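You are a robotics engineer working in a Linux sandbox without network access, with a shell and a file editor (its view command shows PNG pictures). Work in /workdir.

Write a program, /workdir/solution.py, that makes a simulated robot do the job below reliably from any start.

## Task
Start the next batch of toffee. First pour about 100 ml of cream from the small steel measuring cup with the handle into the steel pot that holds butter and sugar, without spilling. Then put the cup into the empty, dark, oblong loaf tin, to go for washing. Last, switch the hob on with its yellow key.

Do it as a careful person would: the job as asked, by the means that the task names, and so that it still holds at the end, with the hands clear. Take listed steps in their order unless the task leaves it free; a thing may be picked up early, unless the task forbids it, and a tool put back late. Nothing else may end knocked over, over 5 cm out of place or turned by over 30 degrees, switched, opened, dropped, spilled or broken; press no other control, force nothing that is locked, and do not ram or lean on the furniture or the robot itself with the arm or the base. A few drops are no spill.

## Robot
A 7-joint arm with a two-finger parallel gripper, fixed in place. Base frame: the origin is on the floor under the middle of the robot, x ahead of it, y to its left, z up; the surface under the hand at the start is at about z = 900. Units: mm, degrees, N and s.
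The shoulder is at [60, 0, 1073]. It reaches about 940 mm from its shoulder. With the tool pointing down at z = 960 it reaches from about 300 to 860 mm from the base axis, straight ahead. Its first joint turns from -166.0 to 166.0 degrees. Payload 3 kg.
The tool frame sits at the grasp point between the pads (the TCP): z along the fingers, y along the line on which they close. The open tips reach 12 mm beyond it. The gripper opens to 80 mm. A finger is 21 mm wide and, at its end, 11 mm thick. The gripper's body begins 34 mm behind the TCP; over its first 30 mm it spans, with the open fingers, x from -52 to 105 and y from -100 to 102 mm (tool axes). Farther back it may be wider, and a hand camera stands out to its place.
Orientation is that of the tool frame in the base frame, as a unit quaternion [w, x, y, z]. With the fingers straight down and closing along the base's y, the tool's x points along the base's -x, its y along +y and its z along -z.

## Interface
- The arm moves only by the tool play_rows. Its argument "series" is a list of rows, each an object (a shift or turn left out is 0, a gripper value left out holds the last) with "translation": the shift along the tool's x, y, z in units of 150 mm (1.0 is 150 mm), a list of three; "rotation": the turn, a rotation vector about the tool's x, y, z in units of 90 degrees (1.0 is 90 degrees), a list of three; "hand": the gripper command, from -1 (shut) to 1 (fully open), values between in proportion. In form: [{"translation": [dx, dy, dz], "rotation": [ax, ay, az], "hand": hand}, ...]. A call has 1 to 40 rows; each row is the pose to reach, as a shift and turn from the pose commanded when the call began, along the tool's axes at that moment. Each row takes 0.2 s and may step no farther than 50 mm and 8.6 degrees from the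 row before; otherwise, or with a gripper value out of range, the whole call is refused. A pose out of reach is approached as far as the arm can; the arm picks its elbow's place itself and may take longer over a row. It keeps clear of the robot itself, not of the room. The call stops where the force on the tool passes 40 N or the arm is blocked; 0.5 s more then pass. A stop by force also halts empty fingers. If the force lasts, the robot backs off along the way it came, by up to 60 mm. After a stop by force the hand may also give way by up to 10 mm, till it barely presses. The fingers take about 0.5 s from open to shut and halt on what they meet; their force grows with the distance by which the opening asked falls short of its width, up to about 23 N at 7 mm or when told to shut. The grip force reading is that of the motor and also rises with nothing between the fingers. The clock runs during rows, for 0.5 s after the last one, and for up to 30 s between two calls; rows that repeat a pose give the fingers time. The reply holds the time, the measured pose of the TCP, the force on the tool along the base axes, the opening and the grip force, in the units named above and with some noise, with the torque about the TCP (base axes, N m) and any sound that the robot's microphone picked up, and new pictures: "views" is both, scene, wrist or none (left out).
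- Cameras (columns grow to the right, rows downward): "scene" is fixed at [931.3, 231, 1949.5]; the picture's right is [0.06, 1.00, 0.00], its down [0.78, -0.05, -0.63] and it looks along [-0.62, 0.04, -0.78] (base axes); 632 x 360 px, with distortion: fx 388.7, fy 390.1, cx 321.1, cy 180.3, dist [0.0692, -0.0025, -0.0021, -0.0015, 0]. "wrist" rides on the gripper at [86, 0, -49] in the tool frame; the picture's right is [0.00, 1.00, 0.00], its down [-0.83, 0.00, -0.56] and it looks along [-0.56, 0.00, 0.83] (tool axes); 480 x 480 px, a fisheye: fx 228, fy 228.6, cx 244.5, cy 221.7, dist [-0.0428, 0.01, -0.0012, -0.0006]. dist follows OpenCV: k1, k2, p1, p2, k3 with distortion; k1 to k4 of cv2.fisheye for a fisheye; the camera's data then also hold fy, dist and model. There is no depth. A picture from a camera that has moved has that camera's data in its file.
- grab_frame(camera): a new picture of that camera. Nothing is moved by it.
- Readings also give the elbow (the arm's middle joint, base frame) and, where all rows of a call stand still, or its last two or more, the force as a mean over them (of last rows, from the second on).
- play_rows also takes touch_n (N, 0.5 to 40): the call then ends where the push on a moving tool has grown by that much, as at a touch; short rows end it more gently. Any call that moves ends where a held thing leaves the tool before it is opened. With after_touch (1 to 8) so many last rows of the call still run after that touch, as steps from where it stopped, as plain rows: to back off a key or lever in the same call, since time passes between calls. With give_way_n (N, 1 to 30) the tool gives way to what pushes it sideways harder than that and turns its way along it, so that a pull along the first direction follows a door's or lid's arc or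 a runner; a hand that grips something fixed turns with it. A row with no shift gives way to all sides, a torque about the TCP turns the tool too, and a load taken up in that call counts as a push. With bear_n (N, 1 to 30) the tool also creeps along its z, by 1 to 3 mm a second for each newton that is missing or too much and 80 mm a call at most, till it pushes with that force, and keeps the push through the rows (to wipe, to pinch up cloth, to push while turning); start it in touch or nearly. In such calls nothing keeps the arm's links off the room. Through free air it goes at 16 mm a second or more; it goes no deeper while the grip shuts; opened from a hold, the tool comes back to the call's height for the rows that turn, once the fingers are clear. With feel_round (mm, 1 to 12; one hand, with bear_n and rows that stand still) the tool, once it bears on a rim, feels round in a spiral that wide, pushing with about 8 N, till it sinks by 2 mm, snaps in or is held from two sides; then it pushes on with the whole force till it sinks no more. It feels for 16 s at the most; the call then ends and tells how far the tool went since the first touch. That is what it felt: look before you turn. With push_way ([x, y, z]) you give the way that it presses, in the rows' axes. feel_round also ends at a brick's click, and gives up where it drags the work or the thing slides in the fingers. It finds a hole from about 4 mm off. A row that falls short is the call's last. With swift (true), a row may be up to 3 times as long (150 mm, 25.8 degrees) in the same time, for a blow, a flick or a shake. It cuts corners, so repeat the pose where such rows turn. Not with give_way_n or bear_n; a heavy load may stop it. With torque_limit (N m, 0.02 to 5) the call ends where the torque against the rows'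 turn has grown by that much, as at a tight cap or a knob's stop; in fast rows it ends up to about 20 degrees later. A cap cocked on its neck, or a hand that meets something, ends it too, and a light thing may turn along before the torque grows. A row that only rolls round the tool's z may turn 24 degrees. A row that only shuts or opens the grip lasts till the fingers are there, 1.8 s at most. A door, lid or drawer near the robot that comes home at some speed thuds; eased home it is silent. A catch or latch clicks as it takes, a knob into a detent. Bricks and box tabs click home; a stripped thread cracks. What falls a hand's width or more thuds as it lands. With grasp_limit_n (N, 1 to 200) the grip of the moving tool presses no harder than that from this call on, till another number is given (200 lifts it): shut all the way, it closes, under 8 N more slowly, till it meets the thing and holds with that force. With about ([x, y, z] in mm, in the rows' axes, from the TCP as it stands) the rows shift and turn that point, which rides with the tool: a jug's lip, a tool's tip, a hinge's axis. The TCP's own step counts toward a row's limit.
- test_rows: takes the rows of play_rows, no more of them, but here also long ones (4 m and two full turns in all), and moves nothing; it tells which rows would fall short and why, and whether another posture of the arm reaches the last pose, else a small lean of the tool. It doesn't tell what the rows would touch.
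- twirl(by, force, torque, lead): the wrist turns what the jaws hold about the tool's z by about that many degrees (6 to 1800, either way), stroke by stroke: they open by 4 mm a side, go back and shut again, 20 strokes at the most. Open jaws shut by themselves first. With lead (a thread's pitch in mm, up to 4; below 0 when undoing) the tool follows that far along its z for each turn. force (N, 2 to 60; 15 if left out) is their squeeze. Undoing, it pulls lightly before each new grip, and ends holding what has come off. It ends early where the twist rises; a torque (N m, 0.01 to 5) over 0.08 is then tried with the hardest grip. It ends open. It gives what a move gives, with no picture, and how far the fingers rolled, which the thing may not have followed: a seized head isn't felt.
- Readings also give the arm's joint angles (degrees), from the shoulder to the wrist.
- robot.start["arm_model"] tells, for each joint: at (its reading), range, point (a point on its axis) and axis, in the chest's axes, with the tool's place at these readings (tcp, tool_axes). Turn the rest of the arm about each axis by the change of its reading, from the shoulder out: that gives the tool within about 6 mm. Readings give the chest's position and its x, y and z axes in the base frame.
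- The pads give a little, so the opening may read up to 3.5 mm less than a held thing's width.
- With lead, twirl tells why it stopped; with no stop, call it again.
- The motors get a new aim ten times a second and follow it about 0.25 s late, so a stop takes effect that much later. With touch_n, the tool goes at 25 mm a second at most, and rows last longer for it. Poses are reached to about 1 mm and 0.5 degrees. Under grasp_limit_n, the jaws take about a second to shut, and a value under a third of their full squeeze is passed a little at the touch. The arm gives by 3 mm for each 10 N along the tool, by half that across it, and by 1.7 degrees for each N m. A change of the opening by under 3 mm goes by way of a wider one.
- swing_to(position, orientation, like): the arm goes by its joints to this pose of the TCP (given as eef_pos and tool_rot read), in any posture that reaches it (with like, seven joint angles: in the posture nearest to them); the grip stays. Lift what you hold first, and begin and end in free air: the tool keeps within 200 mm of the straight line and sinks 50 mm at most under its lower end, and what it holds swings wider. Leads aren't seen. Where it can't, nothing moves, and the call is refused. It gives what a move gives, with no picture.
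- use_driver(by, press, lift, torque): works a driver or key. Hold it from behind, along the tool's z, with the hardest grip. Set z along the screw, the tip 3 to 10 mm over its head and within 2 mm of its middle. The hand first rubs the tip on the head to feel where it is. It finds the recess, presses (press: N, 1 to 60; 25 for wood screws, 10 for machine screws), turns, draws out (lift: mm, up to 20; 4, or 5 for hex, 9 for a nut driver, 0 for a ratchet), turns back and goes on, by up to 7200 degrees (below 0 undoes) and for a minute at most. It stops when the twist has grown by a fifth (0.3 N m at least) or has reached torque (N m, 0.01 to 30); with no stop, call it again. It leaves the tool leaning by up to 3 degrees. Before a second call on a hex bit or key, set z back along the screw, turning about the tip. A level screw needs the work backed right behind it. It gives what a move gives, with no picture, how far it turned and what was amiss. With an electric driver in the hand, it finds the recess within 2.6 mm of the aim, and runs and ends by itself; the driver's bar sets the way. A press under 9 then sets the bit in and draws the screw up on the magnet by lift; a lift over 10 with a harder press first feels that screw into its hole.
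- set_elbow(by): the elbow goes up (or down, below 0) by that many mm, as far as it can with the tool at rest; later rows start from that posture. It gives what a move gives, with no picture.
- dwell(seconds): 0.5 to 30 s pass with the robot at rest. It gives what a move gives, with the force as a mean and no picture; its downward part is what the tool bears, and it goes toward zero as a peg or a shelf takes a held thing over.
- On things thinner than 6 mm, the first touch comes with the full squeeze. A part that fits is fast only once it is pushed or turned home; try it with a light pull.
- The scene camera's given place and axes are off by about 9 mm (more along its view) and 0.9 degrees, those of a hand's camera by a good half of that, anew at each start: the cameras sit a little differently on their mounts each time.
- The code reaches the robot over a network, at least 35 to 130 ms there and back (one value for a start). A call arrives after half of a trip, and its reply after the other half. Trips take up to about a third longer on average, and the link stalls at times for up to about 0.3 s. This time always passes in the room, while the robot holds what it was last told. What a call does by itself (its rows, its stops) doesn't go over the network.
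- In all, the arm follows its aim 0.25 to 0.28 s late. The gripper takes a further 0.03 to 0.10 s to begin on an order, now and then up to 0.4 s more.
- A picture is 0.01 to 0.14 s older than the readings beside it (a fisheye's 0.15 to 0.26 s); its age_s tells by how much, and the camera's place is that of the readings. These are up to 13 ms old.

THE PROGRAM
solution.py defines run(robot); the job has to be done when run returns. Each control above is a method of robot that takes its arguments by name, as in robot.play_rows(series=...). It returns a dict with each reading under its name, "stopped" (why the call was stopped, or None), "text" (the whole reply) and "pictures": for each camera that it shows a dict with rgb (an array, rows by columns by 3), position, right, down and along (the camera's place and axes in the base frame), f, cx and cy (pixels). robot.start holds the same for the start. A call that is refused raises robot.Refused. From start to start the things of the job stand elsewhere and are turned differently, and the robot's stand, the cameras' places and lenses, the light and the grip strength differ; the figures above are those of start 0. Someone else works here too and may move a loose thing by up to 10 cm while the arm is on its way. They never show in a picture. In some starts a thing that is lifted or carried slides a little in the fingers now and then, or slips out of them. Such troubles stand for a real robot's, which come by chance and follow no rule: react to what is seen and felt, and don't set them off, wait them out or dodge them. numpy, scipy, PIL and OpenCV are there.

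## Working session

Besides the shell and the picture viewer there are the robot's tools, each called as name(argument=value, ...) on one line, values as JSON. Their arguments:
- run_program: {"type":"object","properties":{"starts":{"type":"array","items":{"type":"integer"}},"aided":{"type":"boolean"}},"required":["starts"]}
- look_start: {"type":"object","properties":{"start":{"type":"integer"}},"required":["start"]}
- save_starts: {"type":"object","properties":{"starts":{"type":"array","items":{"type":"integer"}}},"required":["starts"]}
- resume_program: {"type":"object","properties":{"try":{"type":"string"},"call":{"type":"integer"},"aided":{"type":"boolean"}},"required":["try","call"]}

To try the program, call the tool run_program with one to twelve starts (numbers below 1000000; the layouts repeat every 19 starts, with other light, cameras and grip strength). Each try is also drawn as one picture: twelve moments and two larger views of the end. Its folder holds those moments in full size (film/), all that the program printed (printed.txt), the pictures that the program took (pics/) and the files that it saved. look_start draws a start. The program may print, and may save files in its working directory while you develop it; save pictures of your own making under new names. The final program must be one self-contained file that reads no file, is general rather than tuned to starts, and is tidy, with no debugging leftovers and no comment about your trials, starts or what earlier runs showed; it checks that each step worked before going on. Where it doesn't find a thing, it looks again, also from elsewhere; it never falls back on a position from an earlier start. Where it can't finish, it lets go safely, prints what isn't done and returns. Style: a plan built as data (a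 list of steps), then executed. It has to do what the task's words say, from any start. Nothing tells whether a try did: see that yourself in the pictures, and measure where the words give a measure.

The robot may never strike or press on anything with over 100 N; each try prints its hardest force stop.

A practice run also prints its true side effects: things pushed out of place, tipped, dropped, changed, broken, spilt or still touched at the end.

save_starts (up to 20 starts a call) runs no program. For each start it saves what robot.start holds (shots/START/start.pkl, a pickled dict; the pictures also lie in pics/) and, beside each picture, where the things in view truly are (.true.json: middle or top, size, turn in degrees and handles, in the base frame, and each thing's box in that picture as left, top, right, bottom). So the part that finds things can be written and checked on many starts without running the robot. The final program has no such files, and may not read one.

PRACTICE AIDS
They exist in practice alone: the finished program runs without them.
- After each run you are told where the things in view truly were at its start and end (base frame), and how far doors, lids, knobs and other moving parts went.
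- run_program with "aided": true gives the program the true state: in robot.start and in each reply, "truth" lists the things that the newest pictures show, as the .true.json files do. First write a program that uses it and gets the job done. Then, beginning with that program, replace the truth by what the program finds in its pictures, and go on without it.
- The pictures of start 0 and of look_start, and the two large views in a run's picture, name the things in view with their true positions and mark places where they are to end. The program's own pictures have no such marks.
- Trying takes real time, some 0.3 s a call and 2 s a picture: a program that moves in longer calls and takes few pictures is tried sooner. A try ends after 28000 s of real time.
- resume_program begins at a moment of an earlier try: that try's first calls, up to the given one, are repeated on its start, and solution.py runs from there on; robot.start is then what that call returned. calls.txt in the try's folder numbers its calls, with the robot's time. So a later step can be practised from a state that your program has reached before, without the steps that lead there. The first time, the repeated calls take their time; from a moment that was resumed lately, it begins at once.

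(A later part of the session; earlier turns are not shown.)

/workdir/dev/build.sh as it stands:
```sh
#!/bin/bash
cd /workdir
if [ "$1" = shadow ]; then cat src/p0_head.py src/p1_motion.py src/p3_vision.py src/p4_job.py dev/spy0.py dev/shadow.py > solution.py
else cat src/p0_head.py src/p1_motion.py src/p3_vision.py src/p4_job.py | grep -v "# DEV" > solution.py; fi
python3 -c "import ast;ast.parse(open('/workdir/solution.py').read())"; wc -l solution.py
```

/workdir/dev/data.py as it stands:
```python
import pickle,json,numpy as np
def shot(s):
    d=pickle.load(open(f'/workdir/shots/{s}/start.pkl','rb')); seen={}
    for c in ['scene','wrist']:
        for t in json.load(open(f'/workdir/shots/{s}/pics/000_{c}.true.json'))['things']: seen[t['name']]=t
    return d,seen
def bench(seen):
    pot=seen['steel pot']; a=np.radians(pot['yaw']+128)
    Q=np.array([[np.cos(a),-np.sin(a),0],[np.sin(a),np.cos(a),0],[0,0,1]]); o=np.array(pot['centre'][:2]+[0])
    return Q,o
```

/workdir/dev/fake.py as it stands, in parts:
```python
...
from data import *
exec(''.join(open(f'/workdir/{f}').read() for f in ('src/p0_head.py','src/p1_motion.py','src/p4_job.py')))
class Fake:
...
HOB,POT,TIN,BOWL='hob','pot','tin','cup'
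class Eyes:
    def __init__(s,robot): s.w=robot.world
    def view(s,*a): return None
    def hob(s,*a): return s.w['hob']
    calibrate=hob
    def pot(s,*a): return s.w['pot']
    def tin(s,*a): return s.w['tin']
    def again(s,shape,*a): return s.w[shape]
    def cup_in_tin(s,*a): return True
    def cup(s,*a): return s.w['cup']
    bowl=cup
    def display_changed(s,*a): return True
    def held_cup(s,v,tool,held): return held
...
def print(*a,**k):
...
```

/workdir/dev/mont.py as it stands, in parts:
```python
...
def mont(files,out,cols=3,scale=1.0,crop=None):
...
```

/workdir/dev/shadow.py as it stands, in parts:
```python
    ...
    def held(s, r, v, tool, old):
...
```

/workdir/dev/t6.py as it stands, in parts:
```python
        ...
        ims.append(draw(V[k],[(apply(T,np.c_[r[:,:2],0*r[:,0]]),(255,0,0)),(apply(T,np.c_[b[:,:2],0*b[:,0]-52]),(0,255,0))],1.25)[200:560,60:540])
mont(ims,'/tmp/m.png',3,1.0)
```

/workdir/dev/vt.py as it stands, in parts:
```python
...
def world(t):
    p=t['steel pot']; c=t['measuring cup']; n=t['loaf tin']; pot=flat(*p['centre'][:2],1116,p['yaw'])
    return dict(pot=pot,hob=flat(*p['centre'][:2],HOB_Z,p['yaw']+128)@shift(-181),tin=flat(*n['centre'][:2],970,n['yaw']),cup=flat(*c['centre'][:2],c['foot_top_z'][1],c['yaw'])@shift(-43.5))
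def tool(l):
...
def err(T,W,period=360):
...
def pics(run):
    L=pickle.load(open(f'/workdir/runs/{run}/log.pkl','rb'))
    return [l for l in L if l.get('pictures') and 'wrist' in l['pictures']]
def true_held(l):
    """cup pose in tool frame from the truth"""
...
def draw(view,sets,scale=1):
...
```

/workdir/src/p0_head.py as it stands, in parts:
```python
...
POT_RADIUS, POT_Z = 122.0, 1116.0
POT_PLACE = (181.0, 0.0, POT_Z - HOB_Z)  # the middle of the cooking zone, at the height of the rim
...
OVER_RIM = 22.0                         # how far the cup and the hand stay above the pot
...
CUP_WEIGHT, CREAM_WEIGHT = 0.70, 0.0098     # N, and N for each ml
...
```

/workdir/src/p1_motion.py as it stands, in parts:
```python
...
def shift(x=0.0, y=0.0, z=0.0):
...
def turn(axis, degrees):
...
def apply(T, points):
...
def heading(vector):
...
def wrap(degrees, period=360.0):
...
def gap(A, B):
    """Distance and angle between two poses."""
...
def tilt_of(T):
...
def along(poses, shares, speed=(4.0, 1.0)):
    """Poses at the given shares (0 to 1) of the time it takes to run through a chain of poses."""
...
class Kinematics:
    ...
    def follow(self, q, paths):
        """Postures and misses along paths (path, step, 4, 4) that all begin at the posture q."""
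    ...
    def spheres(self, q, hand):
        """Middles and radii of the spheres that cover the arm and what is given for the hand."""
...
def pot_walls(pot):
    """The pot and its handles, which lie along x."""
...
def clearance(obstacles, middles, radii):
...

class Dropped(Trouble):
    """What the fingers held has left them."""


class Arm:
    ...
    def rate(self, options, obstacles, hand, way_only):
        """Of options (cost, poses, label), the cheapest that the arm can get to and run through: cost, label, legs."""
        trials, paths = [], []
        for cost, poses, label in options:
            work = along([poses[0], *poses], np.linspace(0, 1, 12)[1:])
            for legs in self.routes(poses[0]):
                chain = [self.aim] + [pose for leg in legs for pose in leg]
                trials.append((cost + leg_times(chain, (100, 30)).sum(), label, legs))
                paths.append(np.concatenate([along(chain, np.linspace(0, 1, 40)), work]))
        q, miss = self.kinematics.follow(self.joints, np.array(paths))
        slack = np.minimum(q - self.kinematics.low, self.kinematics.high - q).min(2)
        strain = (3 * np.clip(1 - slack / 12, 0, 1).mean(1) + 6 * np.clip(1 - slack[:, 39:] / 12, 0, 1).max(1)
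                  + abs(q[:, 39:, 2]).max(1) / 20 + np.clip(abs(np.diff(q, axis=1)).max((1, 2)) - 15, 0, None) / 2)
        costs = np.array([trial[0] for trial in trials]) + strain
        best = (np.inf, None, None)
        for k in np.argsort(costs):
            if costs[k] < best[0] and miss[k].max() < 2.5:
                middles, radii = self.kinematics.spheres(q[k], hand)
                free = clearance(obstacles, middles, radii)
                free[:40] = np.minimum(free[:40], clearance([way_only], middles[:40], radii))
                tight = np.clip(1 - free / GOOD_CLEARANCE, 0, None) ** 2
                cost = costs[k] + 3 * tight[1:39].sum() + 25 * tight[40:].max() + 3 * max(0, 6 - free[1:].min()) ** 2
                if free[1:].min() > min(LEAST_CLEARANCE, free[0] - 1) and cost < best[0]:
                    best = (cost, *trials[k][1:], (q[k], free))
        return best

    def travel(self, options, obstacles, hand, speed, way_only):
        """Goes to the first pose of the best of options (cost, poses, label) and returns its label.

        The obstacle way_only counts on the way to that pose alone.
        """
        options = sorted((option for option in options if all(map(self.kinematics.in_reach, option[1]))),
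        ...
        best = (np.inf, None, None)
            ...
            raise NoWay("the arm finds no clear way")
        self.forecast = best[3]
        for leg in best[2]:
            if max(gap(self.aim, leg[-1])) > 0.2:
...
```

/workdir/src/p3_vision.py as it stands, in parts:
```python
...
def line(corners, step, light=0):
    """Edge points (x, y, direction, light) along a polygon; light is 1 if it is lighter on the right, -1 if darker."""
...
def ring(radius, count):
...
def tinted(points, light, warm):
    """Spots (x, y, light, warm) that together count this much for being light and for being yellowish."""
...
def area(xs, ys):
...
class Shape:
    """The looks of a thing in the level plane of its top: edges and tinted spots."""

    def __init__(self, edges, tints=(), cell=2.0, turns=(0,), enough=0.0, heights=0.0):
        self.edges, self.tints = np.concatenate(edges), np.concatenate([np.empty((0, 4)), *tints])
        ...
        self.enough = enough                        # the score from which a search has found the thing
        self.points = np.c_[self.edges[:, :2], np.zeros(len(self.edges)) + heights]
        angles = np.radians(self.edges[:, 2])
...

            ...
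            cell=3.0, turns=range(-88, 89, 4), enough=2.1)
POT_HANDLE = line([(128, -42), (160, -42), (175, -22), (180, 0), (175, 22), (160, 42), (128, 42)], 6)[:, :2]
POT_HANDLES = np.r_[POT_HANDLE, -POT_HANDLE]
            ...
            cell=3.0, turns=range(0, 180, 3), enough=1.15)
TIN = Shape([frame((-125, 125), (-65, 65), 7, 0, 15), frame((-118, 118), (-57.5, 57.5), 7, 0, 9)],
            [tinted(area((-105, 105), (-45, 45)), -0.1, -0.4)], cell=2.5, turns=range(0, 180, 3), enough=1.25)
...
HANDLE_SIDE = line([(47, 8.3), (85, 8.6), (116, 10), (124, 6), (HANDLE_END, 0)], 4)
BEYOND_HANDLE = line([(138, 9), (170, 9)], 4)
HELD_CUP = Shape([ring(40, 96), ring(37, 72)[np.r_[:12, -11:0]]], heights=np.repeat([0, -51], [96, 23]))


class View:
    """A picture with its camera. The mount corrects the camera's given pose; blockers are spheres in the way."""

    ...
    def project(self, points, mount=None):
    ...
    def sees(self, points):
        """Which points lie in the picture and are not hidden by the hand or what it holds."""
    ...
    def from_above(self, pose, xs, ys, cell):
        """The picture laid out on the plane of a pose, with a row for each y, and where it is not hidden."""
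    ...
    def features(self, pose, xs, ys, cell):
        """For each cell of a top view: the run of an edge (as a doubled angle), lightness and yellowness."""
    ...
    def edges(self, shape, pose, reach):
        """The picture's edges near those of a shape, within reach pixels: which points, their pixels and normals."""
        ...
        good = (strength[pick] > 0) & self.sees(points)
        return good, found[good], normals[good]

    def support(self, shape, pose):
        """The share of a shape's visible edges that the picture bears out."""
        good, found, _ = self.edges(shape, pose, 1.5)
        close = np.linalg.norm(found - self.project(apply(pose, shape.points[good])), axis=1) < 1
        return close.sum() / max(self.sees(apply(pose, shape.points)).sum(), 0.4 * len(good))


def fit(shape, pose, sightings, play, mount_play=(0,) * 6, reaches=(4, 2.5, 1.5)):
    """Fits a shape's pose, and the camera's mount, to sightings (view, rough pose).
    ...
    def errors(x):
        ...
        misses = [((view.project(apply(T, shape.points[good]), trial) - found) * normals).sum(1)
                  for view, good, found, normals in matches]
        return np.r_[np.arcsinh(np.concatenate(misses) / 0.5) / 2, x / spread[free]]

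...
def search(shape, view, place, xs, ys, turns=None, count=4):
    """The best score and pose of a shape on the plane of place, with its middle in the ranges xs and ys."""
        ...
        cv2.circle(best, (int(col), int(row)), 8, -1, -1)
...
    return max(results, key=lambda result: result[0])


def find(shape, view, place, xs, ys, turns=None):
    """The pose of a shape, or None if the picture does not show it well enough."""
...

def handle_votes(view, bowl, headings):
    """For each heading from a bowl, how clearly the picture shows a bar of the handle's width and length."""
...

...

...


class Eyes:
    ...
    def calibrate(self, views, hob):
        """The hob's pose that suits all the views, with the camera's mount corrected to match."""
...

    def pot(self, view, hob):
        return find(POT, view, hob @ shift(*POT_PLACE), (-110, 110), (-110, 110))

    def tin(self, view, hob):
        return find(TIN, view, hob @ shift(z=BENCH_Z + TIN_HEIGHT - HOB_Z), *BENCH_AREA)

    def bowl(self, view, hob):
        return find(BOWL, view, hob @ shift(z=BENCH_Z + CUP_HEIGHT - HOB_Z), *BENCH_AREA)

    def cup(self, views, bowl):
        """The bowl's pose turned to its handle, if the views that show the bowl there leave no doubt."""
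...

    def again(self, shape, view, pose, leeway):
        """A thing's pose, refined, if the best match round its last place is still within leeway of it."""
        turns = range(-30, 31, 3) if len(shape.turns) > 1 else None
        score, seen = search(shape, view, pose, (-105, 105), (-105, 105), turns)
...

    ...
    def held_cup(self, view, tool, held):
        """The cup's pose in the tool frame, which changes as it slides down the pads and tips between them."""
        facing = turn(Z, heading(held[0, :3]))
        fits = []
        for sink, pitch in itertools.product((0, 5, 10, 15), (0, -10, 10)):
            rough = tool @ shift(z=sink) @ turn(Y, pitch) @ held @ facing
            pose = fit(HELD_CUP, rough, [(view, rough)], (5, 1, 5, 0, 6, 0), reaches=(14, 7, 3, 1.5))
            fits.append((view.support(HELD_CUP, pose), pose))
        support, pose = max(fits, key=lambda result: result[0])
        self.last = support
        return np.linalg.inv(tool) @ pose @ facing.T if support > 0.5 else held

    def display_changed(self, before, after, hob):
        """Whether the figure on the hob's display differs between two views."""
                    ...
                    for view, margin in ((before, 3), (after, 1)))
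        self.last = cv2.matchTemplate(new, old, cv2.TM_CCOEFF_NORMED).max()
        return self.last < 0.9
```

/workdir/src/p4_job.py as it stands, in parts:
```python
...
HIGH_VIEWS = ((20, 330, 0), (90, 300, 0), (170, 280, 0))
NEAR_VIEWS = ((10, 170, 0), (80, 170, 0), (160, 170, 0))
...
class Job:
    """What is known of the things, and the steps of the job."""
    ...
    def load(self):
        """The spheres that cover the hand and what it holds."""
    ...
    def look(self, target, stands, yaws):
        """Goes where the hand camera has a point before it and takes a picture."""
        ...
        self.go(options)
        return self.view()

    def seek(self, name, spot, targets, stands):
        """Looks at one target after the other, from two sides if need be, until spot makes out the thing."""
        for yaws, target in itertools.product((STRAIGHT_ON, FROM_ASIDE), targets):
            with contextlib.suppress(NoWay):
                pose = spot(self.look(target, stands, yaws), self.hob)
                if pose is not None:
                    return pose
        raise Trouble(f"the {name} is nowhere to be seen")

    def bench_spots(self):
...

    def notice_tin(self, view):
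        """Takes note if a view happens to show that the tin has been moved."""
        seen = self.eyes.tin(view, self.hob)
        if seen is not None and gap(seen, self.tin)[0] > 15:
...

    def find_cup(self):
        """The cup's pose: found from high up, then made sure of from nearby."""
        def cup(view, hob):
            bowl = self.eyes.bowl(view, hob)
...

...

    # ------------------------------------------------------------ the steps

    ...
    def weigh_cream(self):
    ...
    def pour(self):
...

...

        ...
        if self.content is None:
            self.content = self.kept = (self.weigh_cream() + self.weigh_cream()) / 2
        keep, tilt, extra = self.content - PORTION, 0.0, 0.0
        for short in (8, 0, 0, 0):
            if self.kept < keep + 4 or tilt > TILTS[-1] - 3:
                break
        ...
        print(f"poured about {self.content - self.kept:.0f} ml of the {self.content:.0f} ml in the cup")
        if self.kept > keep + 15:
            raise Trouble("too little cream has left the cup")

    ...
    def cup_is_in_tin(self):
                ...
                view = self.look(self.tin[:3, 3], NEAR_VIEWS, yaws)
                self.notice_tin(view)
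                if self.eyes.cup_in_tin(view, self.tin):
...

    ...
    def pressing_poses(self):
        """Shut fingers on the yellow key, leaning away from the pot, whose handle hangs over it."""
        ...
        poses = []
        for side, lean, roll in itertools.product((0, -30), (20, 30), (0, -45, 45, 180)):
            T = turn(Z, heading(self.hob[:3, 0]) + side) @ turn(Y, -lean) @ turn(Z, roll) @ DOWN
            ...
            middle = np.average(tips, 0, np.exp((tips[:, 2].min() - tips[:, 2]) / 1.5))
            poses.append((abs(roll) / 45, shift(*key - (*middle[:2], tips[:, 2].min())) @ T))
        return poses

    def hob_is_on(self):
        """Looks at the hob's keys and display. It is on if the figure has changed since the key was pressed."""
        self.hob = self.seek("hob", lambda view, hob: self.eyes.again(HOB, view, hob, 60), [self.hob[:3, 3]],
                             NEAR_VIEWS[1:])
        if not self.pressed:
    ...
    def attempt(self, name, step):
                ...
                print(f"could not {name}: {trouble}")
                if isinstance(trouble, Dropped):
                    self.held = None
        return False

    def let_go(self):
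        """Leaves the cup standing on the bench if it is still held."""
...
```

```bash
cd /workdir/dev
cat >> vt.py <<'E'
def replay(run):
    """pictures, calibrated views and truth of a shadow run"""
    P=pics(run); E=Eyes(None); W=world(P[4]['truth'])
    V=[E.view(l['pictures']['wrist'],tool(l),l['opening'],l.get('held')) for l in P]
    ks=[k for k,l in enumerate(P) if any(n.startswith('cal') for n in l.get('notes',[]))][0]
    hob=E.calibrate(V[ks-2:ks+1],W['hob'])
    return P,V,E,W,hob
def with_note(P,prefix): return [k for k,l in enumerate(P) if any(n.startswith(prefix) for n in l.get('notes',[]))]
E
cat > t8.py <<'E'
from vt import *
from mont import mont
ims=[]
for s in (2,5,8,22):
    P,V,E,W,hob=replay(f'013_start{s}')
    k=with_note(P,'pot')[0]
    ims.append(cv2.resize(P[k]['pictures']['wrist']['rgb'],(400,400),interpolation=cv2.INTER_AREA))
    c,seen=V[k].from_above(W['pot'],(-200,200),(-200,200),1); c[~seen]*=.5; c=c.clip(0,255).astype(np.uint8).copy()
    for p in POT_HANDLES: cv2.circle(c,(int((p[0]+200)),int((p[1]+200))),1,(255,0,0),-1)
    ims.append(c)
    f=V[k].features(W['pot'],(-200,200),(-200,200),3); ims.append(cv2.resize(((f[...,2]+1)*127).astype(np.uint8),(400,400)))
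mont(ims,'/tmp/m.png',3,0.9)
E
python3 t8.py
```

```text
(no output)
```

View /tmp/m.png

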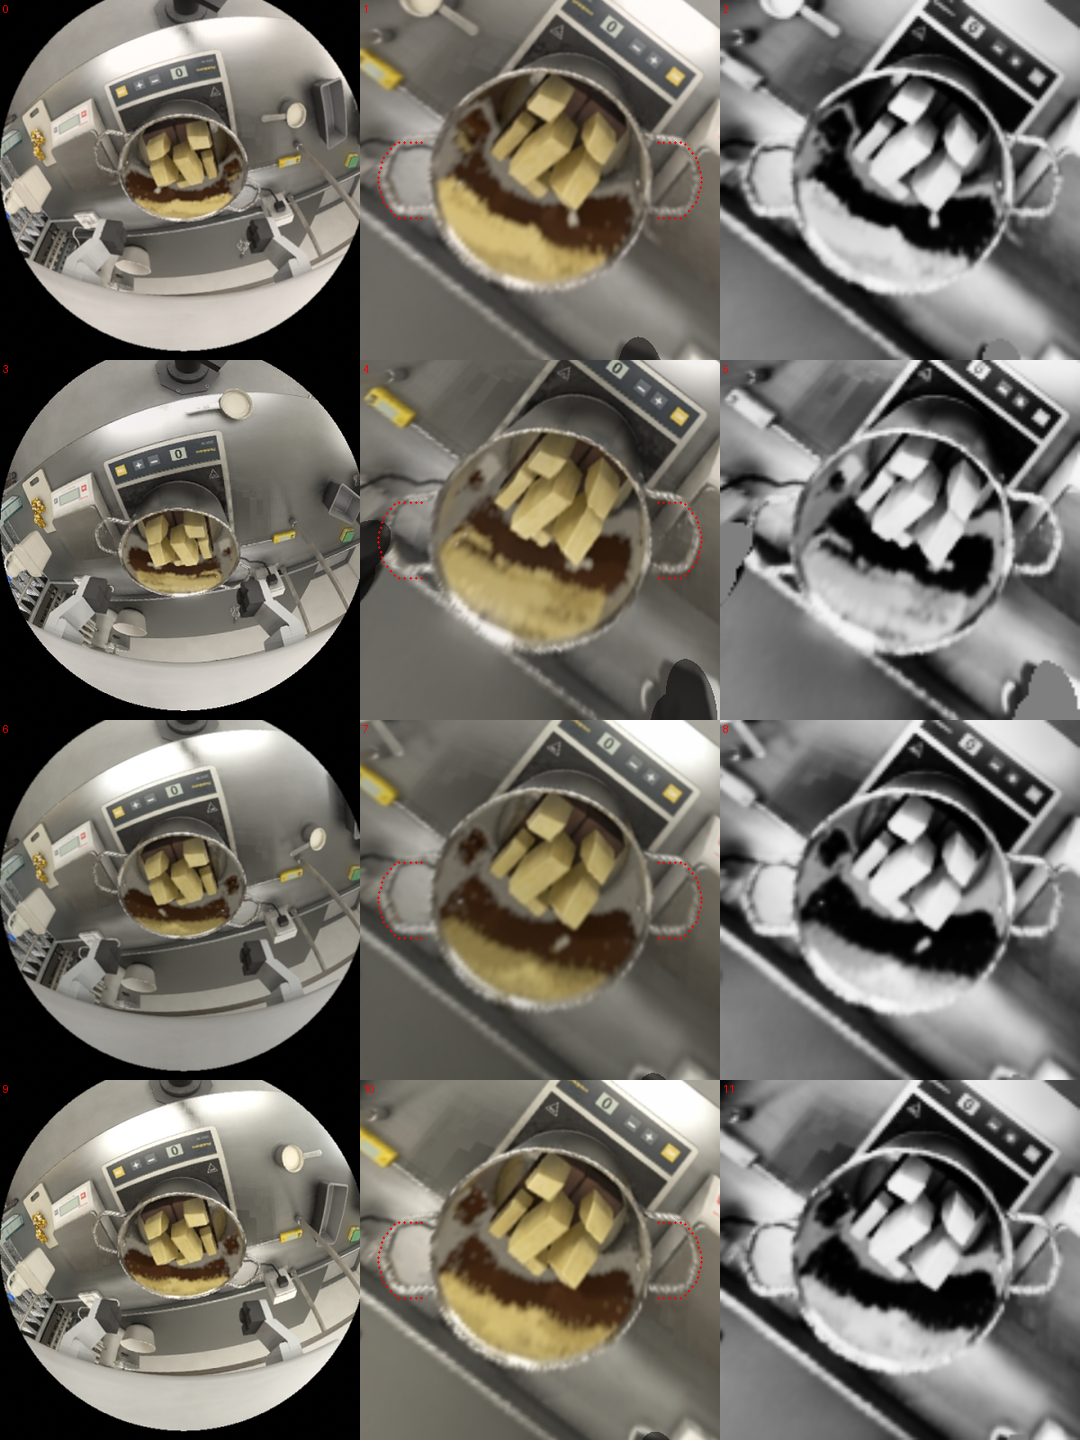

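```bash
cd /workdir/dev && cat > t8.py <<'E'
from vt import *
H=np.arange(0,180,2.)
def agreement(features,edges,headings,reach,cell):
    spots = (edges[:, 0] + 1j * edges[:, 1]) * np.exp(1j * np.radians(headings[:, None]))
    cells = ((np.dstack([spots.real, spots.imag]) + reach) / cell).astype(np.float32)
    runs = cv2.remap(features, cells, None, cv2.INTER_LINEAR)
    double = np.radians(2 * (edges[:, 2] + headings[:, None] + 90))
    return (runs[..., 0] * np.cos(double) + runs[..., 1] * np.sin(double)).mean(1)
side=np.concatenate([line([(132, 42+d), (160+d/2, 42+d), (175+d, 22+d/2), (180+d, 0)], 4) for d in (-4,4)])
for run in ['013_start2','013_start5','013_start8','013_start22','012_start0','012_start6','012_start16']:
    if run<'013':
        P=pics(run); W=world(P[3]['truth']); E=Eyes(None); V=[E.view(l['pictures']['wrist'],tool(l),l['opening']) for l in P]; hob=E.calibrate(V[1:4],W['hob']); ks=[0,1]
    else:
        P,V,E,W,hob=replay(run); ks=[1,2,with_note(P,'pot')[0]]
    out=[]; tot=0
    for k in ks:
        f=V[k].features(W['pot']@shift(1.5,-1.5,-7),(-200,200),(-200,200),1.5)
        s=[agreement(f,side*(1,sg,sg,1),H+e,200,1.5) for sg in (1,-1) for e in (0,180)]
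        v=np.mean(s,0); near=abs(wrap(H,180))<9; tot=tot+v
        out.append(f'{v[near].max():.2f}/{v[~near].max():.2f}')
    print(run,*out,'sum',f'{tot[near].max():.2f}/{tot[~near].max():.2f}',wrap(H[tot.argmax()],180))
E
python3 t8.py
```

```text
013_start2 0.37/0.17 0.25/0.06 0.33/0.21 sum 0.90/0.26 -4.0
013_start5 0.41/0.17 0.22/0.10 0.37/0.12 sum 1.00/0.27 0.0
013_start8 0.41/0.13 0.26/0.07 0.34/0.20 sum 0.95/0.34 0.0
013_start22 0.37/0.20 0.25/0.07 0.41/0.19 sum 0.98/0.32 0.0
012_start0 0.37/0.13 0.18/0.09 sum 0.49/0.19 2.0
012_start6 0.49/0.19 0.25/0.11 sum 0.72/0.22 0.0
012_start16 0.31/0.13 0.18/0.11 sum 0.49/0.20 0.0
```

```bash
cd /workdir && python3 - <<'E'
s=open('src/p3_vision.py').read()
a=s.index('POT_HANDLE = '); b=s.index('TIN = Shape')
s=s[:a]+'''POT = Shape([ring(POT_RADIUS, 120)], [tinted(area((-70, 70), (-70, 70)), 0, 0.3), tinted(ring(150, 40), 0, -0.3)],
            cell=3.0, enough=1.15)
POT_WIRE = np.concatenate([line([(132, 42 + d), (160 + d / 2, 42 + d), (175 + d, 22 + d / 2), (180 + d, 0)], 4)
                           for d in (-4, 4)])
'''+s[b:]
a=s.index('def handle_votes'); b=s.index('class Eyes:')
s=s[:a]+'''def spokes(view, middle, outlines):
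    """How well the picture bears out each of the outlines, and its mirror image, at each of the HEADINGS."""
    cell, reach = 1.5, 200
    features = view.features(middle, (-reach, reach), (-reach, reach), cell)

    def agreement(edges):
        spots = (edges[:, 0] + 1j * edges[:, 1]) * np.exp(1j * np.radians(HEADINGS[:, None]))
        cells = ((np.dstack([spots.real, spots.imag]) + reach) / cell).astype(np.float32)
        runs = cv2.remap(features, cells, None, cv2.INTER_LINEAR)
        double = np.radians(2 * (edges[:, 2] + HEADINGS[:, None] + 90))
        return (runs[..., 0] * np.cos(double) + runs[..., 1] * np.sin(double)).mean(1)

    return np.array([[agreement(edges * (1, side, side, 1)) for side in (1, -1)] for edges in outlines])


'''+s[b:]
a=s.index('    def pot(self'); b=s.index('    def tin(self')
s=s[:a]+'''    def pot(self, views, hob):
        """The pot's rim in the last view, turned to its two handles as all the views show them."""
        rim = find(POT, views[-1], hob @ shift(*POT_PLACE), (-110, 110), (-110, 110))
        if rim is None:
            return None
        votes = sum(spokes(view, rim @ shift(z=-7), [POT_WIRE]).sum((0, 1)) for view in views)
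        return rim @ turn(Z, HEADINGS[votes.reshape(2, -1).sum(0).argmax()])

'''+s[b:]
a=s.index('    def cup(self'); b=s.index('    def again(self')
s=s[:a]+'''    def cup(self, views, hob):
        """The bowl in the last view, turned to its handle, if the views that show it there leave no doubt."""
        bowl, votes = self.bowl(views, hob), np.zeros(len(HEADINGS))
        if bowl is None:
            return None
        for view in views:
            seen = find(BOWL, view, bowl, (-16, 16), (-16, 16))
            if seen is not None and gap(seen, bowl)[0] < 8:
                sides, beyond = spokes(view, seen, [HANDLE_SIDE, BEYOND_HANDLE])
                votes += np.clip((sides.mean(0) + sides.min(0) - beyond.mean(0).clip(0)) / 2 - 0.2, 0, None)
        best = HEADINGS[votes.argmax()]
        return bowl @ turn(Z, best) if votes.max() > votes[abs(wrap(HEADINGS - best)) > 20].max() + 0.35 else None

'''+s[b:]
s=s.replace('''    def tin(self, view, hob):
        return find(TIN, view, hob''','''    def tin(self, views, hob):
        return find(TIN, views[-1], hob''').replace('''    def bowl(self, view, hob):
        return find(BOWL, view, hob''','''    def bowl(self, views, hob):
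        return find(BOWL, views[-1], hob''')
s=s.replace("HELD_CUP = Shape","HEADINGS = np.arange(0.0, 360.0, 2.0)\nHELD_CUP = Shape")
s=s.replace("turns = range(-30, 31, 3) if len(shape.turns) > 1 else None","turns = None if shape.round else range(-30, 31, 3)")
open('src/p3_vision.py','w').write(s)
s=open('src/p4_job.py').read()
s=s.replace('''                pose = spot(self.look(target, stands, yaws), self.hob)
''','''                self.look(target, stands, yaws)
                pose = spot(self.views, self.hob)
''')
s=s.replace('''    def notice_tin(self, view):
        """Takes note if a view happens to show that the tin has been moved."""
        seen = self.eyes.tin(view, self.hob)''','''    def notice_tin(self):
        """Takes note if the last view happens to show that the tin has been moved."""
        seen = self.eyes.tin(self.views, self.hob)''')
a=s.index('        def cup(view, hob):'); b=s.index('    # ------------------------------------------------------------ the steps')
s=s[:a]+'''        self.view()
        rough = self.eyes.bowl(self.views, self.hob)
        if rough is None:
            rough = self.seek("cup", self.eyes.bowl, self.bench_spots(), HIGH_VIEWS)
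        pose = self.seek("cup", self.eyes.cup, [rough[:3, 3], *self.bench_spots()], NEAR_VIEWS)
        self.notice_tin()
        return pose

'''+s[b:]
s=s.replace("self.notice_tin(view)","self.notice_tin()")
s=s.replace('''        self.hob = self.seek("hob", lambda view, hob: self.eyes.again(HOB, view, hob, 60), [self.hob[:3, 3]],
                             NEAR_VIEWS[1:])''','''        self.hob = self.seek("hob", lambda views, hob: self.eyes.again(HOB, views[-1], hob, 60),
                             [self.hob[:3, 3]], NEAR_VIEWS[1:])''')
open('src/p4_job.py','w').write(s)
E
cat > dev/t10.py <<'E'
from fake import *
import pickle
L=pickle.load(open('/workdir/runs/013_start5/log.pkl','rb'))
d,t=shot(5); w=world(t)
k=[i for i,l in enumerate(L) if l['tag']=='switch_on' and l.get('pictures')][0]
print([np.round(l['joint angles']).tolist() for l in L[k-3:k+1]])
r=Fake(L[0]); r.world=w; job=r.job=Job(r); job.arm.reading=L[k]; job.arm.aim=job.arm.pose; r.T=job.arm.aim; r.q=job.arm.joints; r.o=0
job.hob=w['hob']@shift(1.5,1.2); job.tin=w['tin']
for yaw in (0,-4,4):
  job.pot=w['pot']@shift(-1.6,1.4)@turn(Z,yaw); out=[]
  for c,T in job.pressing_poses():
    P=np.array([along([job.arm.aim,shift(z=60)@T,shift(z=25)@T,T],np.linspace(0,1,40))])
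    q,m=job.arm.kinematics.follow(job.arm.joints,P); mid,rad=job.arm.kinematics.spheres(q[0],job.load())
    f=clearance(pot_walls(job.pot),mid,rad); out.append(f'{f[-10:].min():.0f}/{m.max():.0f}')
  print(yaw,*out)
E
cd dev; python3 t10.py
```

```text
[[102.0, 42.0, -43.0, 55.0, 28.0, 91.0, -11.0], [102.0, 42.0, -43.0, 55.0, 28.0, 91.0, -11.0], [94.0, -40.0, -55.0, 129.0, -32.0, 79.0, 27.0], [94.0, -40.0, -55.0, 129.0, -32.0, 79.0, 27.0]]
0 -3/0 -9/0 -9/0 -23/1 10/0 3/0 -0/0 -31/1 -6/0 -32/0 -8/0 -22/0 6/0 -21/0 5/0 -20/0
-4 -10/0 -17/0 -9/0 -23/1 2/0 -6/0 -0/0 -31/1 -12/0 -40/0 -13/0 -22/0 -2/0 -25/0 -5/0 -19/0
4 4/0 -5/0 -10/0 -23/1 17/0 8/0 0/0 -26/1 -1/0 -22/0 3/0 -22/0 7/0 -21/0 15/0 -20/0
```

```bash
cd /workdir && sed -i 's/itertools.product((0, -30), (20, 30), (0, -45, 45, 180))/itertools.product((0, -25, 25), (30, 40), (0, -30, 30))/; s/poses.append((abs(roll) \/ 45, shift/poses.append((abs(roll) \/ 30 + lean \/ 10, shift/' src/p4_job.py && cd dev && python3 t10.py
```

```text
[[102.0, 42.0, -43.0, 55.0, 28.0, 91.0, -11.0], [102.0, 42.0, -43.0, 55.0, 28.0, 91.0, -11.0], [94.0, -40.0, -55.0, 129.0, -32.0, 79.0, 27.0], [94.0, -40.0, -55.0, 129.0, -32.0, 79.0, 27.0]]
0 10/0 7/0 8/0 23/0 21/0 22/0 7/0 -7/0 5/0 20/0 7/0 19/0 6/0 5/0 -4/0 19/0 18/0 9/0
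-4 2/0 2/0 -0/0 16/0 15/0 14/0 -1/0 -16/0 -2/0 12/0 -1/0 10/0 0/0 -2/0 -4/0 14/0 12/0 9/0
4 17/0 15/0 17/0 31/0 29/0 29/0 14/0 -3/0 15/0 23/0 7/0 28/0 14/0 14/0 -5/0 26/0 25/0 8/0
```

```bash
cd /workdir && sed -i 's/itertools.product((0, -25, 25), (30, 40), (0, -30, 30))/itertools.product((0, -20, 20), (32, 40), (0, -25, 25))/' src/p4_job.py && cd dev && cat > t11.py <<'E'
from vt import *
from mont import mont
ims=[]
for run,ks in (('013_start22',(2,4,6,7,8,11)),('013_start2',(1,4,6))):
    P,V,E,W,hob=replay(run); K=[k for k,l in enumerate(P) if 'held' in l]
    for j in ks:
        k=K[j]; l=P[k]; r=np.c_[ring(40,48)[:,:2],np.zeros(48)]
        ims.append(draw(V[k],[(apply(tool(l)@l['held'],r),(255,0,0)),(apply(tool(l)@true_held(l),r),(0,255,0))],1.25)[200:560,60:540])
mont(ims,'/tmp/m.png',3,1.0)
E
python3 t11.py
```

```text
(no output)
```

View /tmp/m.png

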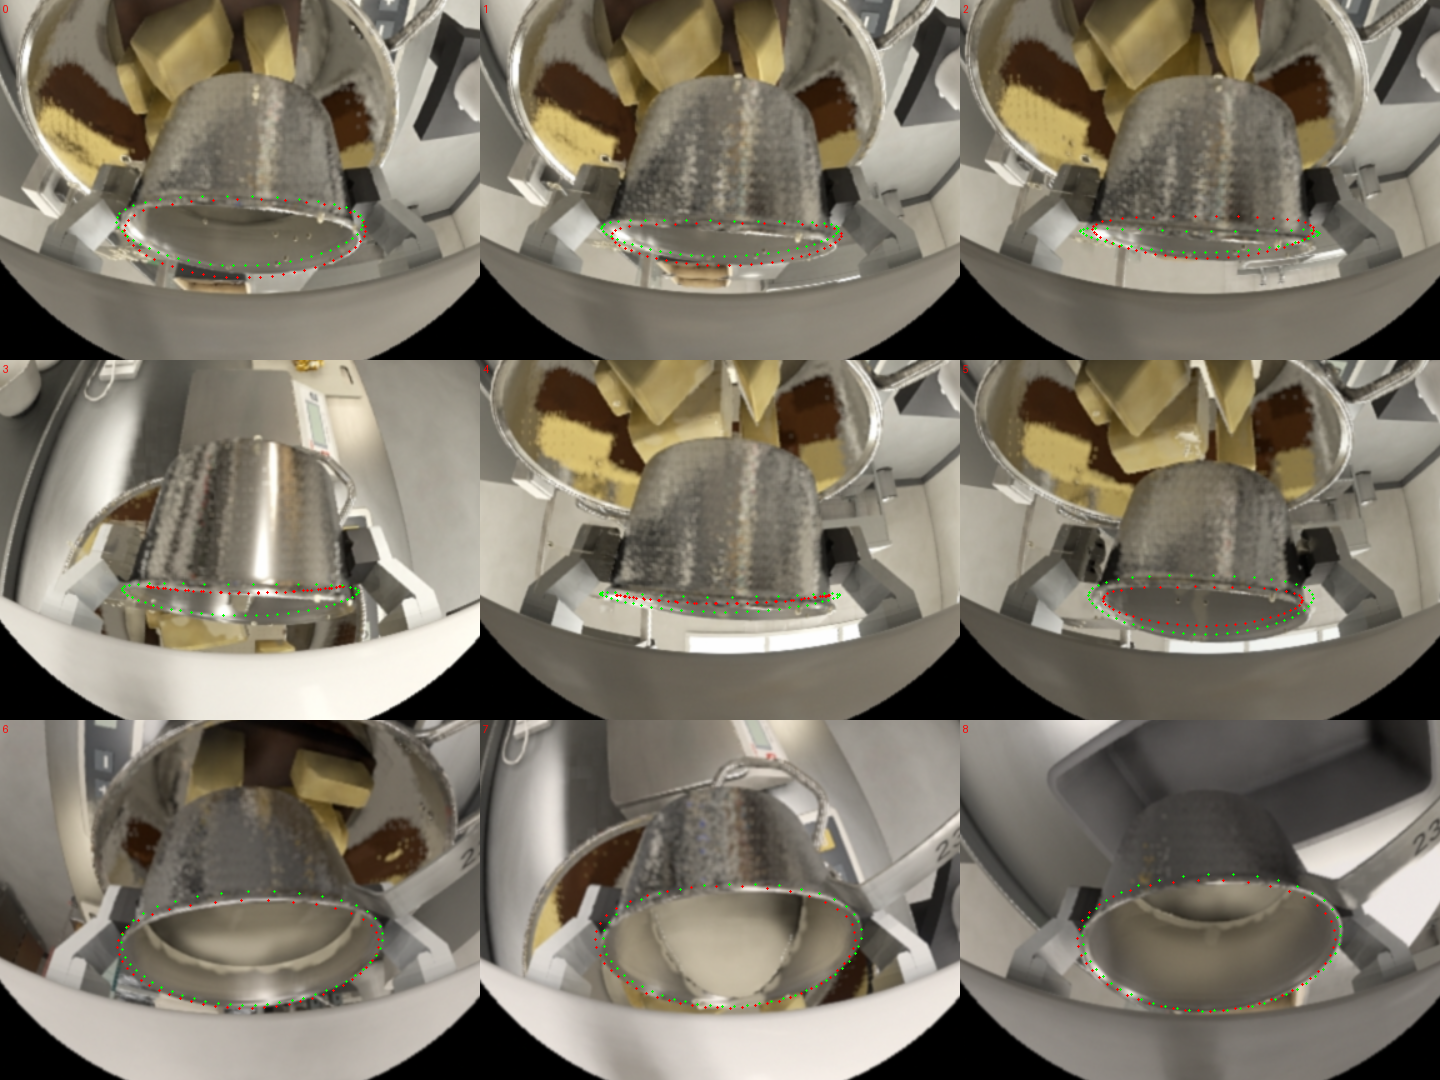

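```bash
cd /workdir && python3 - <<'E'
s=open('src/p3_vision.py').read()
a=s.index('HELD_CUP = Shape'); b=s.index('class View:')
s=s[:a].rstrip()+'''


def held_cup_shape(RR=39.5, RF=37, RS=38.7):
    """The cup as the hand camera, which lies towards x, sees it in the fingers: rim, foot and both sides."""
    rim, foot, sides = ring(RR, 72), ring(RF, 72)[np.r_[-10:11]], ring(RS, 360)[[64, -64] * 10]
    shape = Shape([rim, foot, sides])
    shape.points[len(rim):, 2] = np.r_[[-51] * len(foot), np.linspace(-14, -44, len(sides))]
    shape.tangents[-len(sides):] = Z
    return shape


HELD_CUP = held_cup_shape()


'''+s[b:]
s=s.replace(", enough=0.0, heights=0.0):",", enough=0.0):").replace("np.zeros(len(self.edges)) + heights]","np.zeros(len(self.edges))]")
s=s.replace("(5, 1, 5, 0, 6, 0), reaches","(4, 1, 4, 3, 6, 0), reaches")
open('src/p3_vision.py','w').write(s)
E
cd dev; cat > t12.py <<'E'
import vt
from vt import *
exec(sys.argv[1])
rows=[]
for run in sys.argv[2:]:
    if run<'013':
        P=pics(run); W=world(P[3]['truth']); E=Eyes(None); V=[E.view(l['pictures']['wrist'],tool(l),l['opening']) for l in P]; hob=E.calibrate(V[1:4],W['hob']); K=[8,9,12]
    else:
        P,V,E,W,hob=replay(run); K=[k for k,l in enumerate(P) if 'held' in l]
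    H=None; out=[]
    for k in K:
        l=P[k]; T=true_held(l)
        if H is None or l['eef_pos'][2]<945: H=T
        H=E.held_cup(E.view(l['pictures']['wrist'],tool(l),l['opening']),tool(l),H)
        d=H[:3,3]-T[:3,3]; dt=tilt_of(tool(l)@H)-l['truth']['measuring cup']['tilt']; rows.append((E.last,d[0],d[2],dt))
        out.append(f'{E.last:.2f}:{d[0]:.0f},{d[2]:.0f},{dt:.0f}')
    print(run,*out)
rows=np.array(rows); print('mean',rows.mean(0).round(2),'std',rows.std(0).round(2))
E
export OMP_NUM_THREADS=1; R="013_start22 013_start2 013_start5 013_start8 012_start0 012_start6 012_start11"; (python3 t12.py "pass" $R > /tmp/a.txt 2>&1 & python3 t12.py "vt.HELD_CUP=held_cup_shape(39,36,38)" $R > /tmp/b.txt 2>&1; wait); cat /tmp/a.txt /tmp/b.txt
```

```text
013_start22 0.72:-1,1,1 0.76:-4,1,1 0.89:-5,-1,0 0.82:-4,-1,0 0.80:-4,-2,-0 0.75:-3,-1,-0 0.79:-6,1,-0 0.83:-5,-2,0 0.89:-6,-1,0 0.68:-5,4,8 0.72:-7,1,-1 0.81:-5,-2,-0 0.76:-5,-1,-1 0.79:-4,-1,-1
013_start2 0.73:-1,0,1 0.70:-1,-1,0 0.75:-0,-2,0 0.84:-0,-1,1 0.72:-0,-1,-1 0.75:-1,-1,-0 0.76:-1,-0,-0
013_start5 0.82:-1,0,1 0.83:-1,0,0 0.78:-1,0,-1 0.87:-0,-1,-1 0.85:-1,-1,-0 0.81:-0,1,-1
013_start8 0.62:-4,-0,1 0.84:-3,0,-0 0.81:-4,0,-0 0.77:-3,0,-0 0.77:-4,-0,0
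012_start0 0.73:-2,-1,3 0.74:-3,-1,0 0.71:-3,-1,1
012_start6 0.66:-1,-1,0 0.77:-3,-1,1 0.68:-3,-1,1
012_start11 0.76:-4,4,0 0.77:-13,17,10 0.58:-21,27,16
mean [ 0.77 -3.44  0.74  0.94] std [0.07 3.71 5.07 3.13]
013_start22 0.75:0,0,2 0.81:-3,-0,1 0.89:-3,-2,0 0.80:-2,-2,0 0.75:-3,-2,-0 0.71:-2,-4,4 0.78:-4,0,-1 0.79:-4,-2,-0 0.87:-5,-1,0 0.67:-1,-2,-1 0.81:-3,-2,0 0.86:-4,-3,-0 0.81:-3,-2,-0 0.79:-3,-1,-1
013_start2 0.76:1,-0,1 0.74:0,-2,-0 0.74:1,-3,0 0.84:1,-2,0 0.76:1,-2,-1 0.74:0,-1,-0 0.76:1,-1,-1
013_start5 0.81:0,1,3 0.81:0,-0,0 0.89:1,-0,-1 0.91:1,-1,-1 0.90:1,-1,-0 0.83:1,0,-1
013_start8 0.66:-4,4,2 0.76:-1,1,0 0.83:-2,-0,-0 0.78:-2,0,-0 0.78:-2,-1,0
012_start0 0.72:-1,-1,4 0.71:-2,-1,-0 0.78:-5,3,-1
012_start6 0.64:0,-2,0 0.78:-2,-1,1 0.69:-5,1,1
012_start11 0.68:-0,-1,0 0.74:-12,16,10 0.58:-17,23,21
mean [ 0.77 -2.12  0.15  1.  ] std [0.07 3.48 4.75 3.62]
```

```bash
cd /workdir && python3 - <<'E'
s=open('src/p3_vision.py').read()
s=s.replace("def held_cup_shape(RR=39.5, RF=37, RS=38.7):","def held_cup_shape(RR=39.2, RF=36.5, RS=38.3):")
s=s.replace('''        return good, found[good], normals[good]
''','''        return good, found[good], normals[good], strength[pick][good]
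''')
s=s.replace("for view, good, found, normals in matches]","for view, good, found, normals, _ in matches]")
s=s.replace('''    def support(self, shape, pose):
        """The share of a shape's visible edges that the picture bears out."""
        good, found, _ = self.edges(shape, pose, 1.5)
        close = np.linalg.norm(found - self.project(apply(pose, shape.points[good])), axis=1) < 1
        return close.sum() / max(self.sees(apply(pose, shape.points)).sum(), 0.4 * len(good))
''','''    def support(self, shape, pose, faint=0.0):
        """The share of a shape's visible edges that the picture bears out; edges as weak as faint count half."""
        good, found, _, strength = self.edges(shape, pose, 1.5)
        close = np.linalg.norm(found - self.project(apply(pose, shape.points[good])), axis=1) < 1
        count = (strength / (strength + faint))[close].sum()
        return count / max(self.sees(apply(pose, shape.points)).sum(), 0.4 * len(good))
''')
a=s.index('        facing = turn(Z, heading(held'); b=s.index('    def display_changed')
s=s[:a]+'''        facing = turn(Z, heading(held[0, :3]))
        last, fits = tool @ held @ facing, []
        for sink, pitch in itertools.product(SINKS, PITCHES):
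            rough = tool @ shift(z=sink) @ turn(Y, pitch) @ held @ facing
            pose = fit(HELD_CUP, rough, [(view, rough)], (4, 1, 4, 3, 6, 0), reaches=REACHES)
            fits.append((view.support(HELD_CUP, pose, FAINT) - PRIOR * sum(gap(last, pose)), pose))
        score, pose = max(fits, key=lambda result: result[0])
        self.last = score
        return np.linalg.inv(tool) @ pose @ facing.T if score > 0.2 else held

'''+s[b:]
s=s.replace("HELD_CUP = held_cup_shape()","HELD_CUP = held_cup_shape()\nSINKS,PITCHES,REACHES,FAINT,PRIOR=(0,5,11),(0,-6,6,-13,13),(10,5,3,1.5),8,0.003")
open('src/p3_vision.py','w').write(s)
E
cd dev; export OMP_NUM_THREADS=1; R="013_start22 013_start2 013_start5 013_start8 012_start0 012_start6 012_start11 012_start4"; (python3 t12.py "pass" $R > /tmp/a.txt 2>&1 & python3 t12.py "vt.FAINT=16" $R > /tmp/b.txt 2>&1; wait); cat /tmp/a.txt /tmp/b.txt
```

```text
013_start22 0.48:-0,0,1 0.55:-4,0,1 0.64:-4,-2,0 0.59:-3,-2,0 0.53:-4,-2,0 0.50:-4,2,3 0.55:-5,1,0 0.45:-5,-1,0 0.61:-5,-1,0 0.49:-3,0,11 0.49:-3,-2,0 0.60:-4,-3,-0 0.55:-4,-2,-0 0.55:-3,-1,-1
013_start2 0.49:0,0,1 0.47:-0,-2,-0 0.52:0,-2,0 0.54:1,-1,0 0.49:0,-1,-1 0.49:-0,-1,-0 0.45:0,-1,-1
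013_start5 0.52:-1,-0,0 0.55:-1,0,0 0.61:-0,0,-1 0.58:1,-1,-1 0.65:-0,-1,-0 0.58:0,0,-1
013_start8 0.37:-3,-0,1 0.56:-2,-0,-0 0.56:-3,-0,-0 0.49:-3,0,-0 0.48:-3,-1,0
012_start0 0.37:-1,-1,3 0.44:-2,-1,0 0.50:-2,-1,1
012_start6 0.40:-0,-2,0 0.47:-2,-1,1 0.44:-2,-1,1
012_start11 0.46:-1,-1,0 0.50:-0,-1,1 0.57:-1,-1,0
012_start4 0.50:1,-1,1 0.56:0,-0,0 0.52:1,1,-0
mean [ 0.52 -1.71 -0.71  0.52] std [0.06 1.84 0.89 1.85]
013_start22 0.38:-0,0,1 0.43:-4,0,1 0.51:-4,-2,0 0.48:-3,-2,0 0.42:-4,-2,0 0.40:-3,-1,-0 0.43:-5,-1,0 0.40:-4,-2,0 0.50:-5,-1,0 0.39:-5,3,8 0.32:-7,7,18 0.37:-4,5,-7 0.36:-5,5,27 0.35:-4,6,27
013_start2 0.39:0,0,1 0.37:-0,-2,-0 0.41:0,-2,0 0.41:1,-1,0 0.37:0,-1,-1 0.37:-0,-1,-0 0.33:0,-1,-1
013_start5 0.40:-1,-0,0 0.44:-1,0,0 0.50:-0,0,-1 0.46:1,-1,-1 0.53:-0,-1,-0 0.48:0,0,-1
013_start8 0.28:-3,-0,1 0.44:-2,-0,-0 0.44:-3,-0,-0 0.38:-3,0,-0 0.37:-3,-1,0
012_start0 0.27:-1,-1,3 0.33:-2,-1,0 0.39:-2,-1,1
012_start6 0.31:-0,-2,0 0.35:-2,-1,1 0.33:-2,-1,1
012_start11 0.35:-1,-1,0 0.40:-0,-1,1 0.47:-1,-1,0
012_start4 0.40:1,-1,1 0.44:0,-0,0 0.41:1,1,-0
mean [ 0.4  -1.78 -0.1   1.88] std [0.06 1.98 2.03 6.32]
```

```bash
cd /workdir && python3 - <<'E'
s=open('src/p3_vision.py').read()
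s=s.replace("\nSINKS,PITCHES,REACHES,FAINT,PRIOR=(0,5,11),(0,-6,6,-13,13),(10,5,3,1.5),8,0.003","")
s=s.replace("product(SINKS, PITCHES)","product((0, 5, 11), (0, -6, 6, -13, 13))").replace("reaches=REACHES","reaches=(10, 5, 3, 1.5)").replace("pose, FAINT) - PRIOR *","pose, faint=8) - 0.003 *")
s=s.replace("def held_cup_shape(RR=39.2, RF=36.5, RS=38.3):","def held_cup_shape():").replace("ring(RR, 72), ring(RF, 72)","ring(39.2, 72), ring(36.5, 72)").replace("ring(RS, 360)","ring(38.3, 360)")
s=s.replace("        self.last = score\n","        self.last = score  # DEV\n").replace("    search.last = sorted(r[0] for r in results)\n","    search.last = sorted(r[0] for r in results)  # DEV\n")
s=s.replace('''        self.last = cv2.matchTemplate(new, old, cv2.TM_CCOEFF_NORMED).max()
        return self.last < 0.9''','''        self.last = cv2.matchTemplate(new, old, cv2.TM_CCOEFF_NORMED).max()  # DEV
        return cv2.matchTemplate(new, old, cv2.TM_CCOEFF_NORMED).max() < 0.9''')
open('src/p3_vision.py','w').write(s)
s=open('src/p1_motion.py').read()
s=s.replace('''class Dropped(Trouble):''','''class Hopeless(Trouble):
    """Trying again would not help."""


class Dropped(Trouble):''')
s=s.replace("best = (cost, *trials[k][1:], (q[k], free))","best = (cost, *trials[k][1:])\n                    self.rated = getattr(self, 'rated', {}); self.rated[cost] = (q[k], free)  # DEV")
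s=s.replace("        self.forecast = best[3]\n","        self.forecast = self.rated[best[0]]  # DEV\n")
open('src/p1_motion.py','w').write(s)
s=open('src/p4_job.py').read()
s=s.replace('''            self.content = self.kept = (self.weigh_cream() + self.weigh_cream()) / 2
''','''            self.content = self.kept = (self.weigh_cream() + self.weigh_cream()) / 2
        if self.content < LEAST_PORTION:
            raise Hopeless(f"the cup holds only about {self.content:.0f} ml")
''')
s=s.replace("        if self.kept > keep + 15:\n","        if self.content - self.kept < LEAST_PORTION:\n")
s=s.replace('''                if isinstance(trouble, Dropped):
                    self.held = None
''','''                if isinstance(trouble, Dropped):
                    self.held = None
                if isinstance(trouble, Hopeless):
                    break
''')
open('src/p4_job.py','w').write(s)
h=open('src/p0_head.py').read()
h=h.replace("PORTION, WEIGH_TIME = 100.0, 20.0       # ml and s","PORTION, LEAST_PORTION = 100.0, 82.0    # ml\nWEIGH_TIME = 20.0")
open('src/p0_head.py','w').write(h)
E
cd dev; export OMP_NUM_THREADS=1; (python3 fake.py 5 12 17 > /tmp/a.txt 2>&1 & python3 fake.py 1 2 10 > /tmp/b.txt 2>&1; wait); cat /tmp/a.txt /tmp/b.txt; python3 - <<'E'
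from vt import *
for run in ('013_start2','013_start8'):
    P,V,E,W,hob=replay(run); k=with_note(P,'pot')[0]; print(err(E.pot(V[1:k+1],hob),W['pot'],180),search.last)
    k=with_note(P,'cup')[0]; print(err(E.cup(V[k-7:k+1],hob),W['cup']))
    k=with_note(P,'P ')[0]; print(err(E.again(POT,V[k],W['pot'],15),W['pot'],180),search.last)
E
./build.sh shadow
```

```text
5 | 159/159 86/86 66/67 67/176 162/162 | 120/131 9/6[a-50,p0] | 20/20(330, 30) | 19/8 lean15,drop7 62/135 | 96/104 23/23 27/104 t234 path1446 cpu15
12 | 156/156 79/82 48/51 54/137 139/202 | 120/198 9/24[a50,p0] | 17/19(240, 50) | 20/8 lean0,drop0 51/158 | 56/72 23/23 26/72 t227 path1502 cpu15
17 | 160/160 84/84 70/71 67/154 156/219 | 54/54 9/24[a-50,p0] | 9/20(120, 30) | 20/8 lean0,drop-0 51/158 | 106/106 23/23 28/106 t224 path1642 cpu17
1 | 160/160 86/86 67/68 66/152 153/165 | 120/203 9/24[a-50,p0] | 20/20(120, 30) | 20/7 lean10,drop0 54/80 | 76/104 23/23 28/104 t227 path1603 cpu16
2 | 159/159 87/87 65/66 65/151 152/159 | 66/66 9/10[a50,p0] | 20/20(120, 30) | 24/8 lean0,drop0 51/119 | 75/75 23/23 27/103 t230 path1689 cpu20
10 | 102/157 87/87 58/58 58/132 135/151 | 120/153 9/22[a50,p0] | 20/20(270, 30) | 20/8 lean0,drop0 53/83 | 34/58 23/23 26/93 t226 path1550 cpu21
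(-2.8,1.7,0.2) [np.float64(0.8331878980000813), np.float64(0.976295002301534), np.float64(1.0507927815119427), np.float64(1.7698265115420022)]
(2.0,1.0,-0.8)
(0.2,0.1,0.0) [np.float64(0.539406725475865), np.float64(0.6741525357769382), np.float64(0.7129426670485529), np.float64(0.9150988521440974)]
(-0.7,1.6,0.2) [np.float64(0.9060875336329142), np.float64(0.9718076825141907), np.float64(0.9795573949813843), np.float64(1.7477277835210163)]
(2.3,-0.5,-0.8)
(1.3,0.6,0.0) [np.float64(0.6717997836061271), np.float64(0.6745711313672813), np.float64(0.7161379255257644), np.float64(1.2139447097536884)]
1234 solution.py
```

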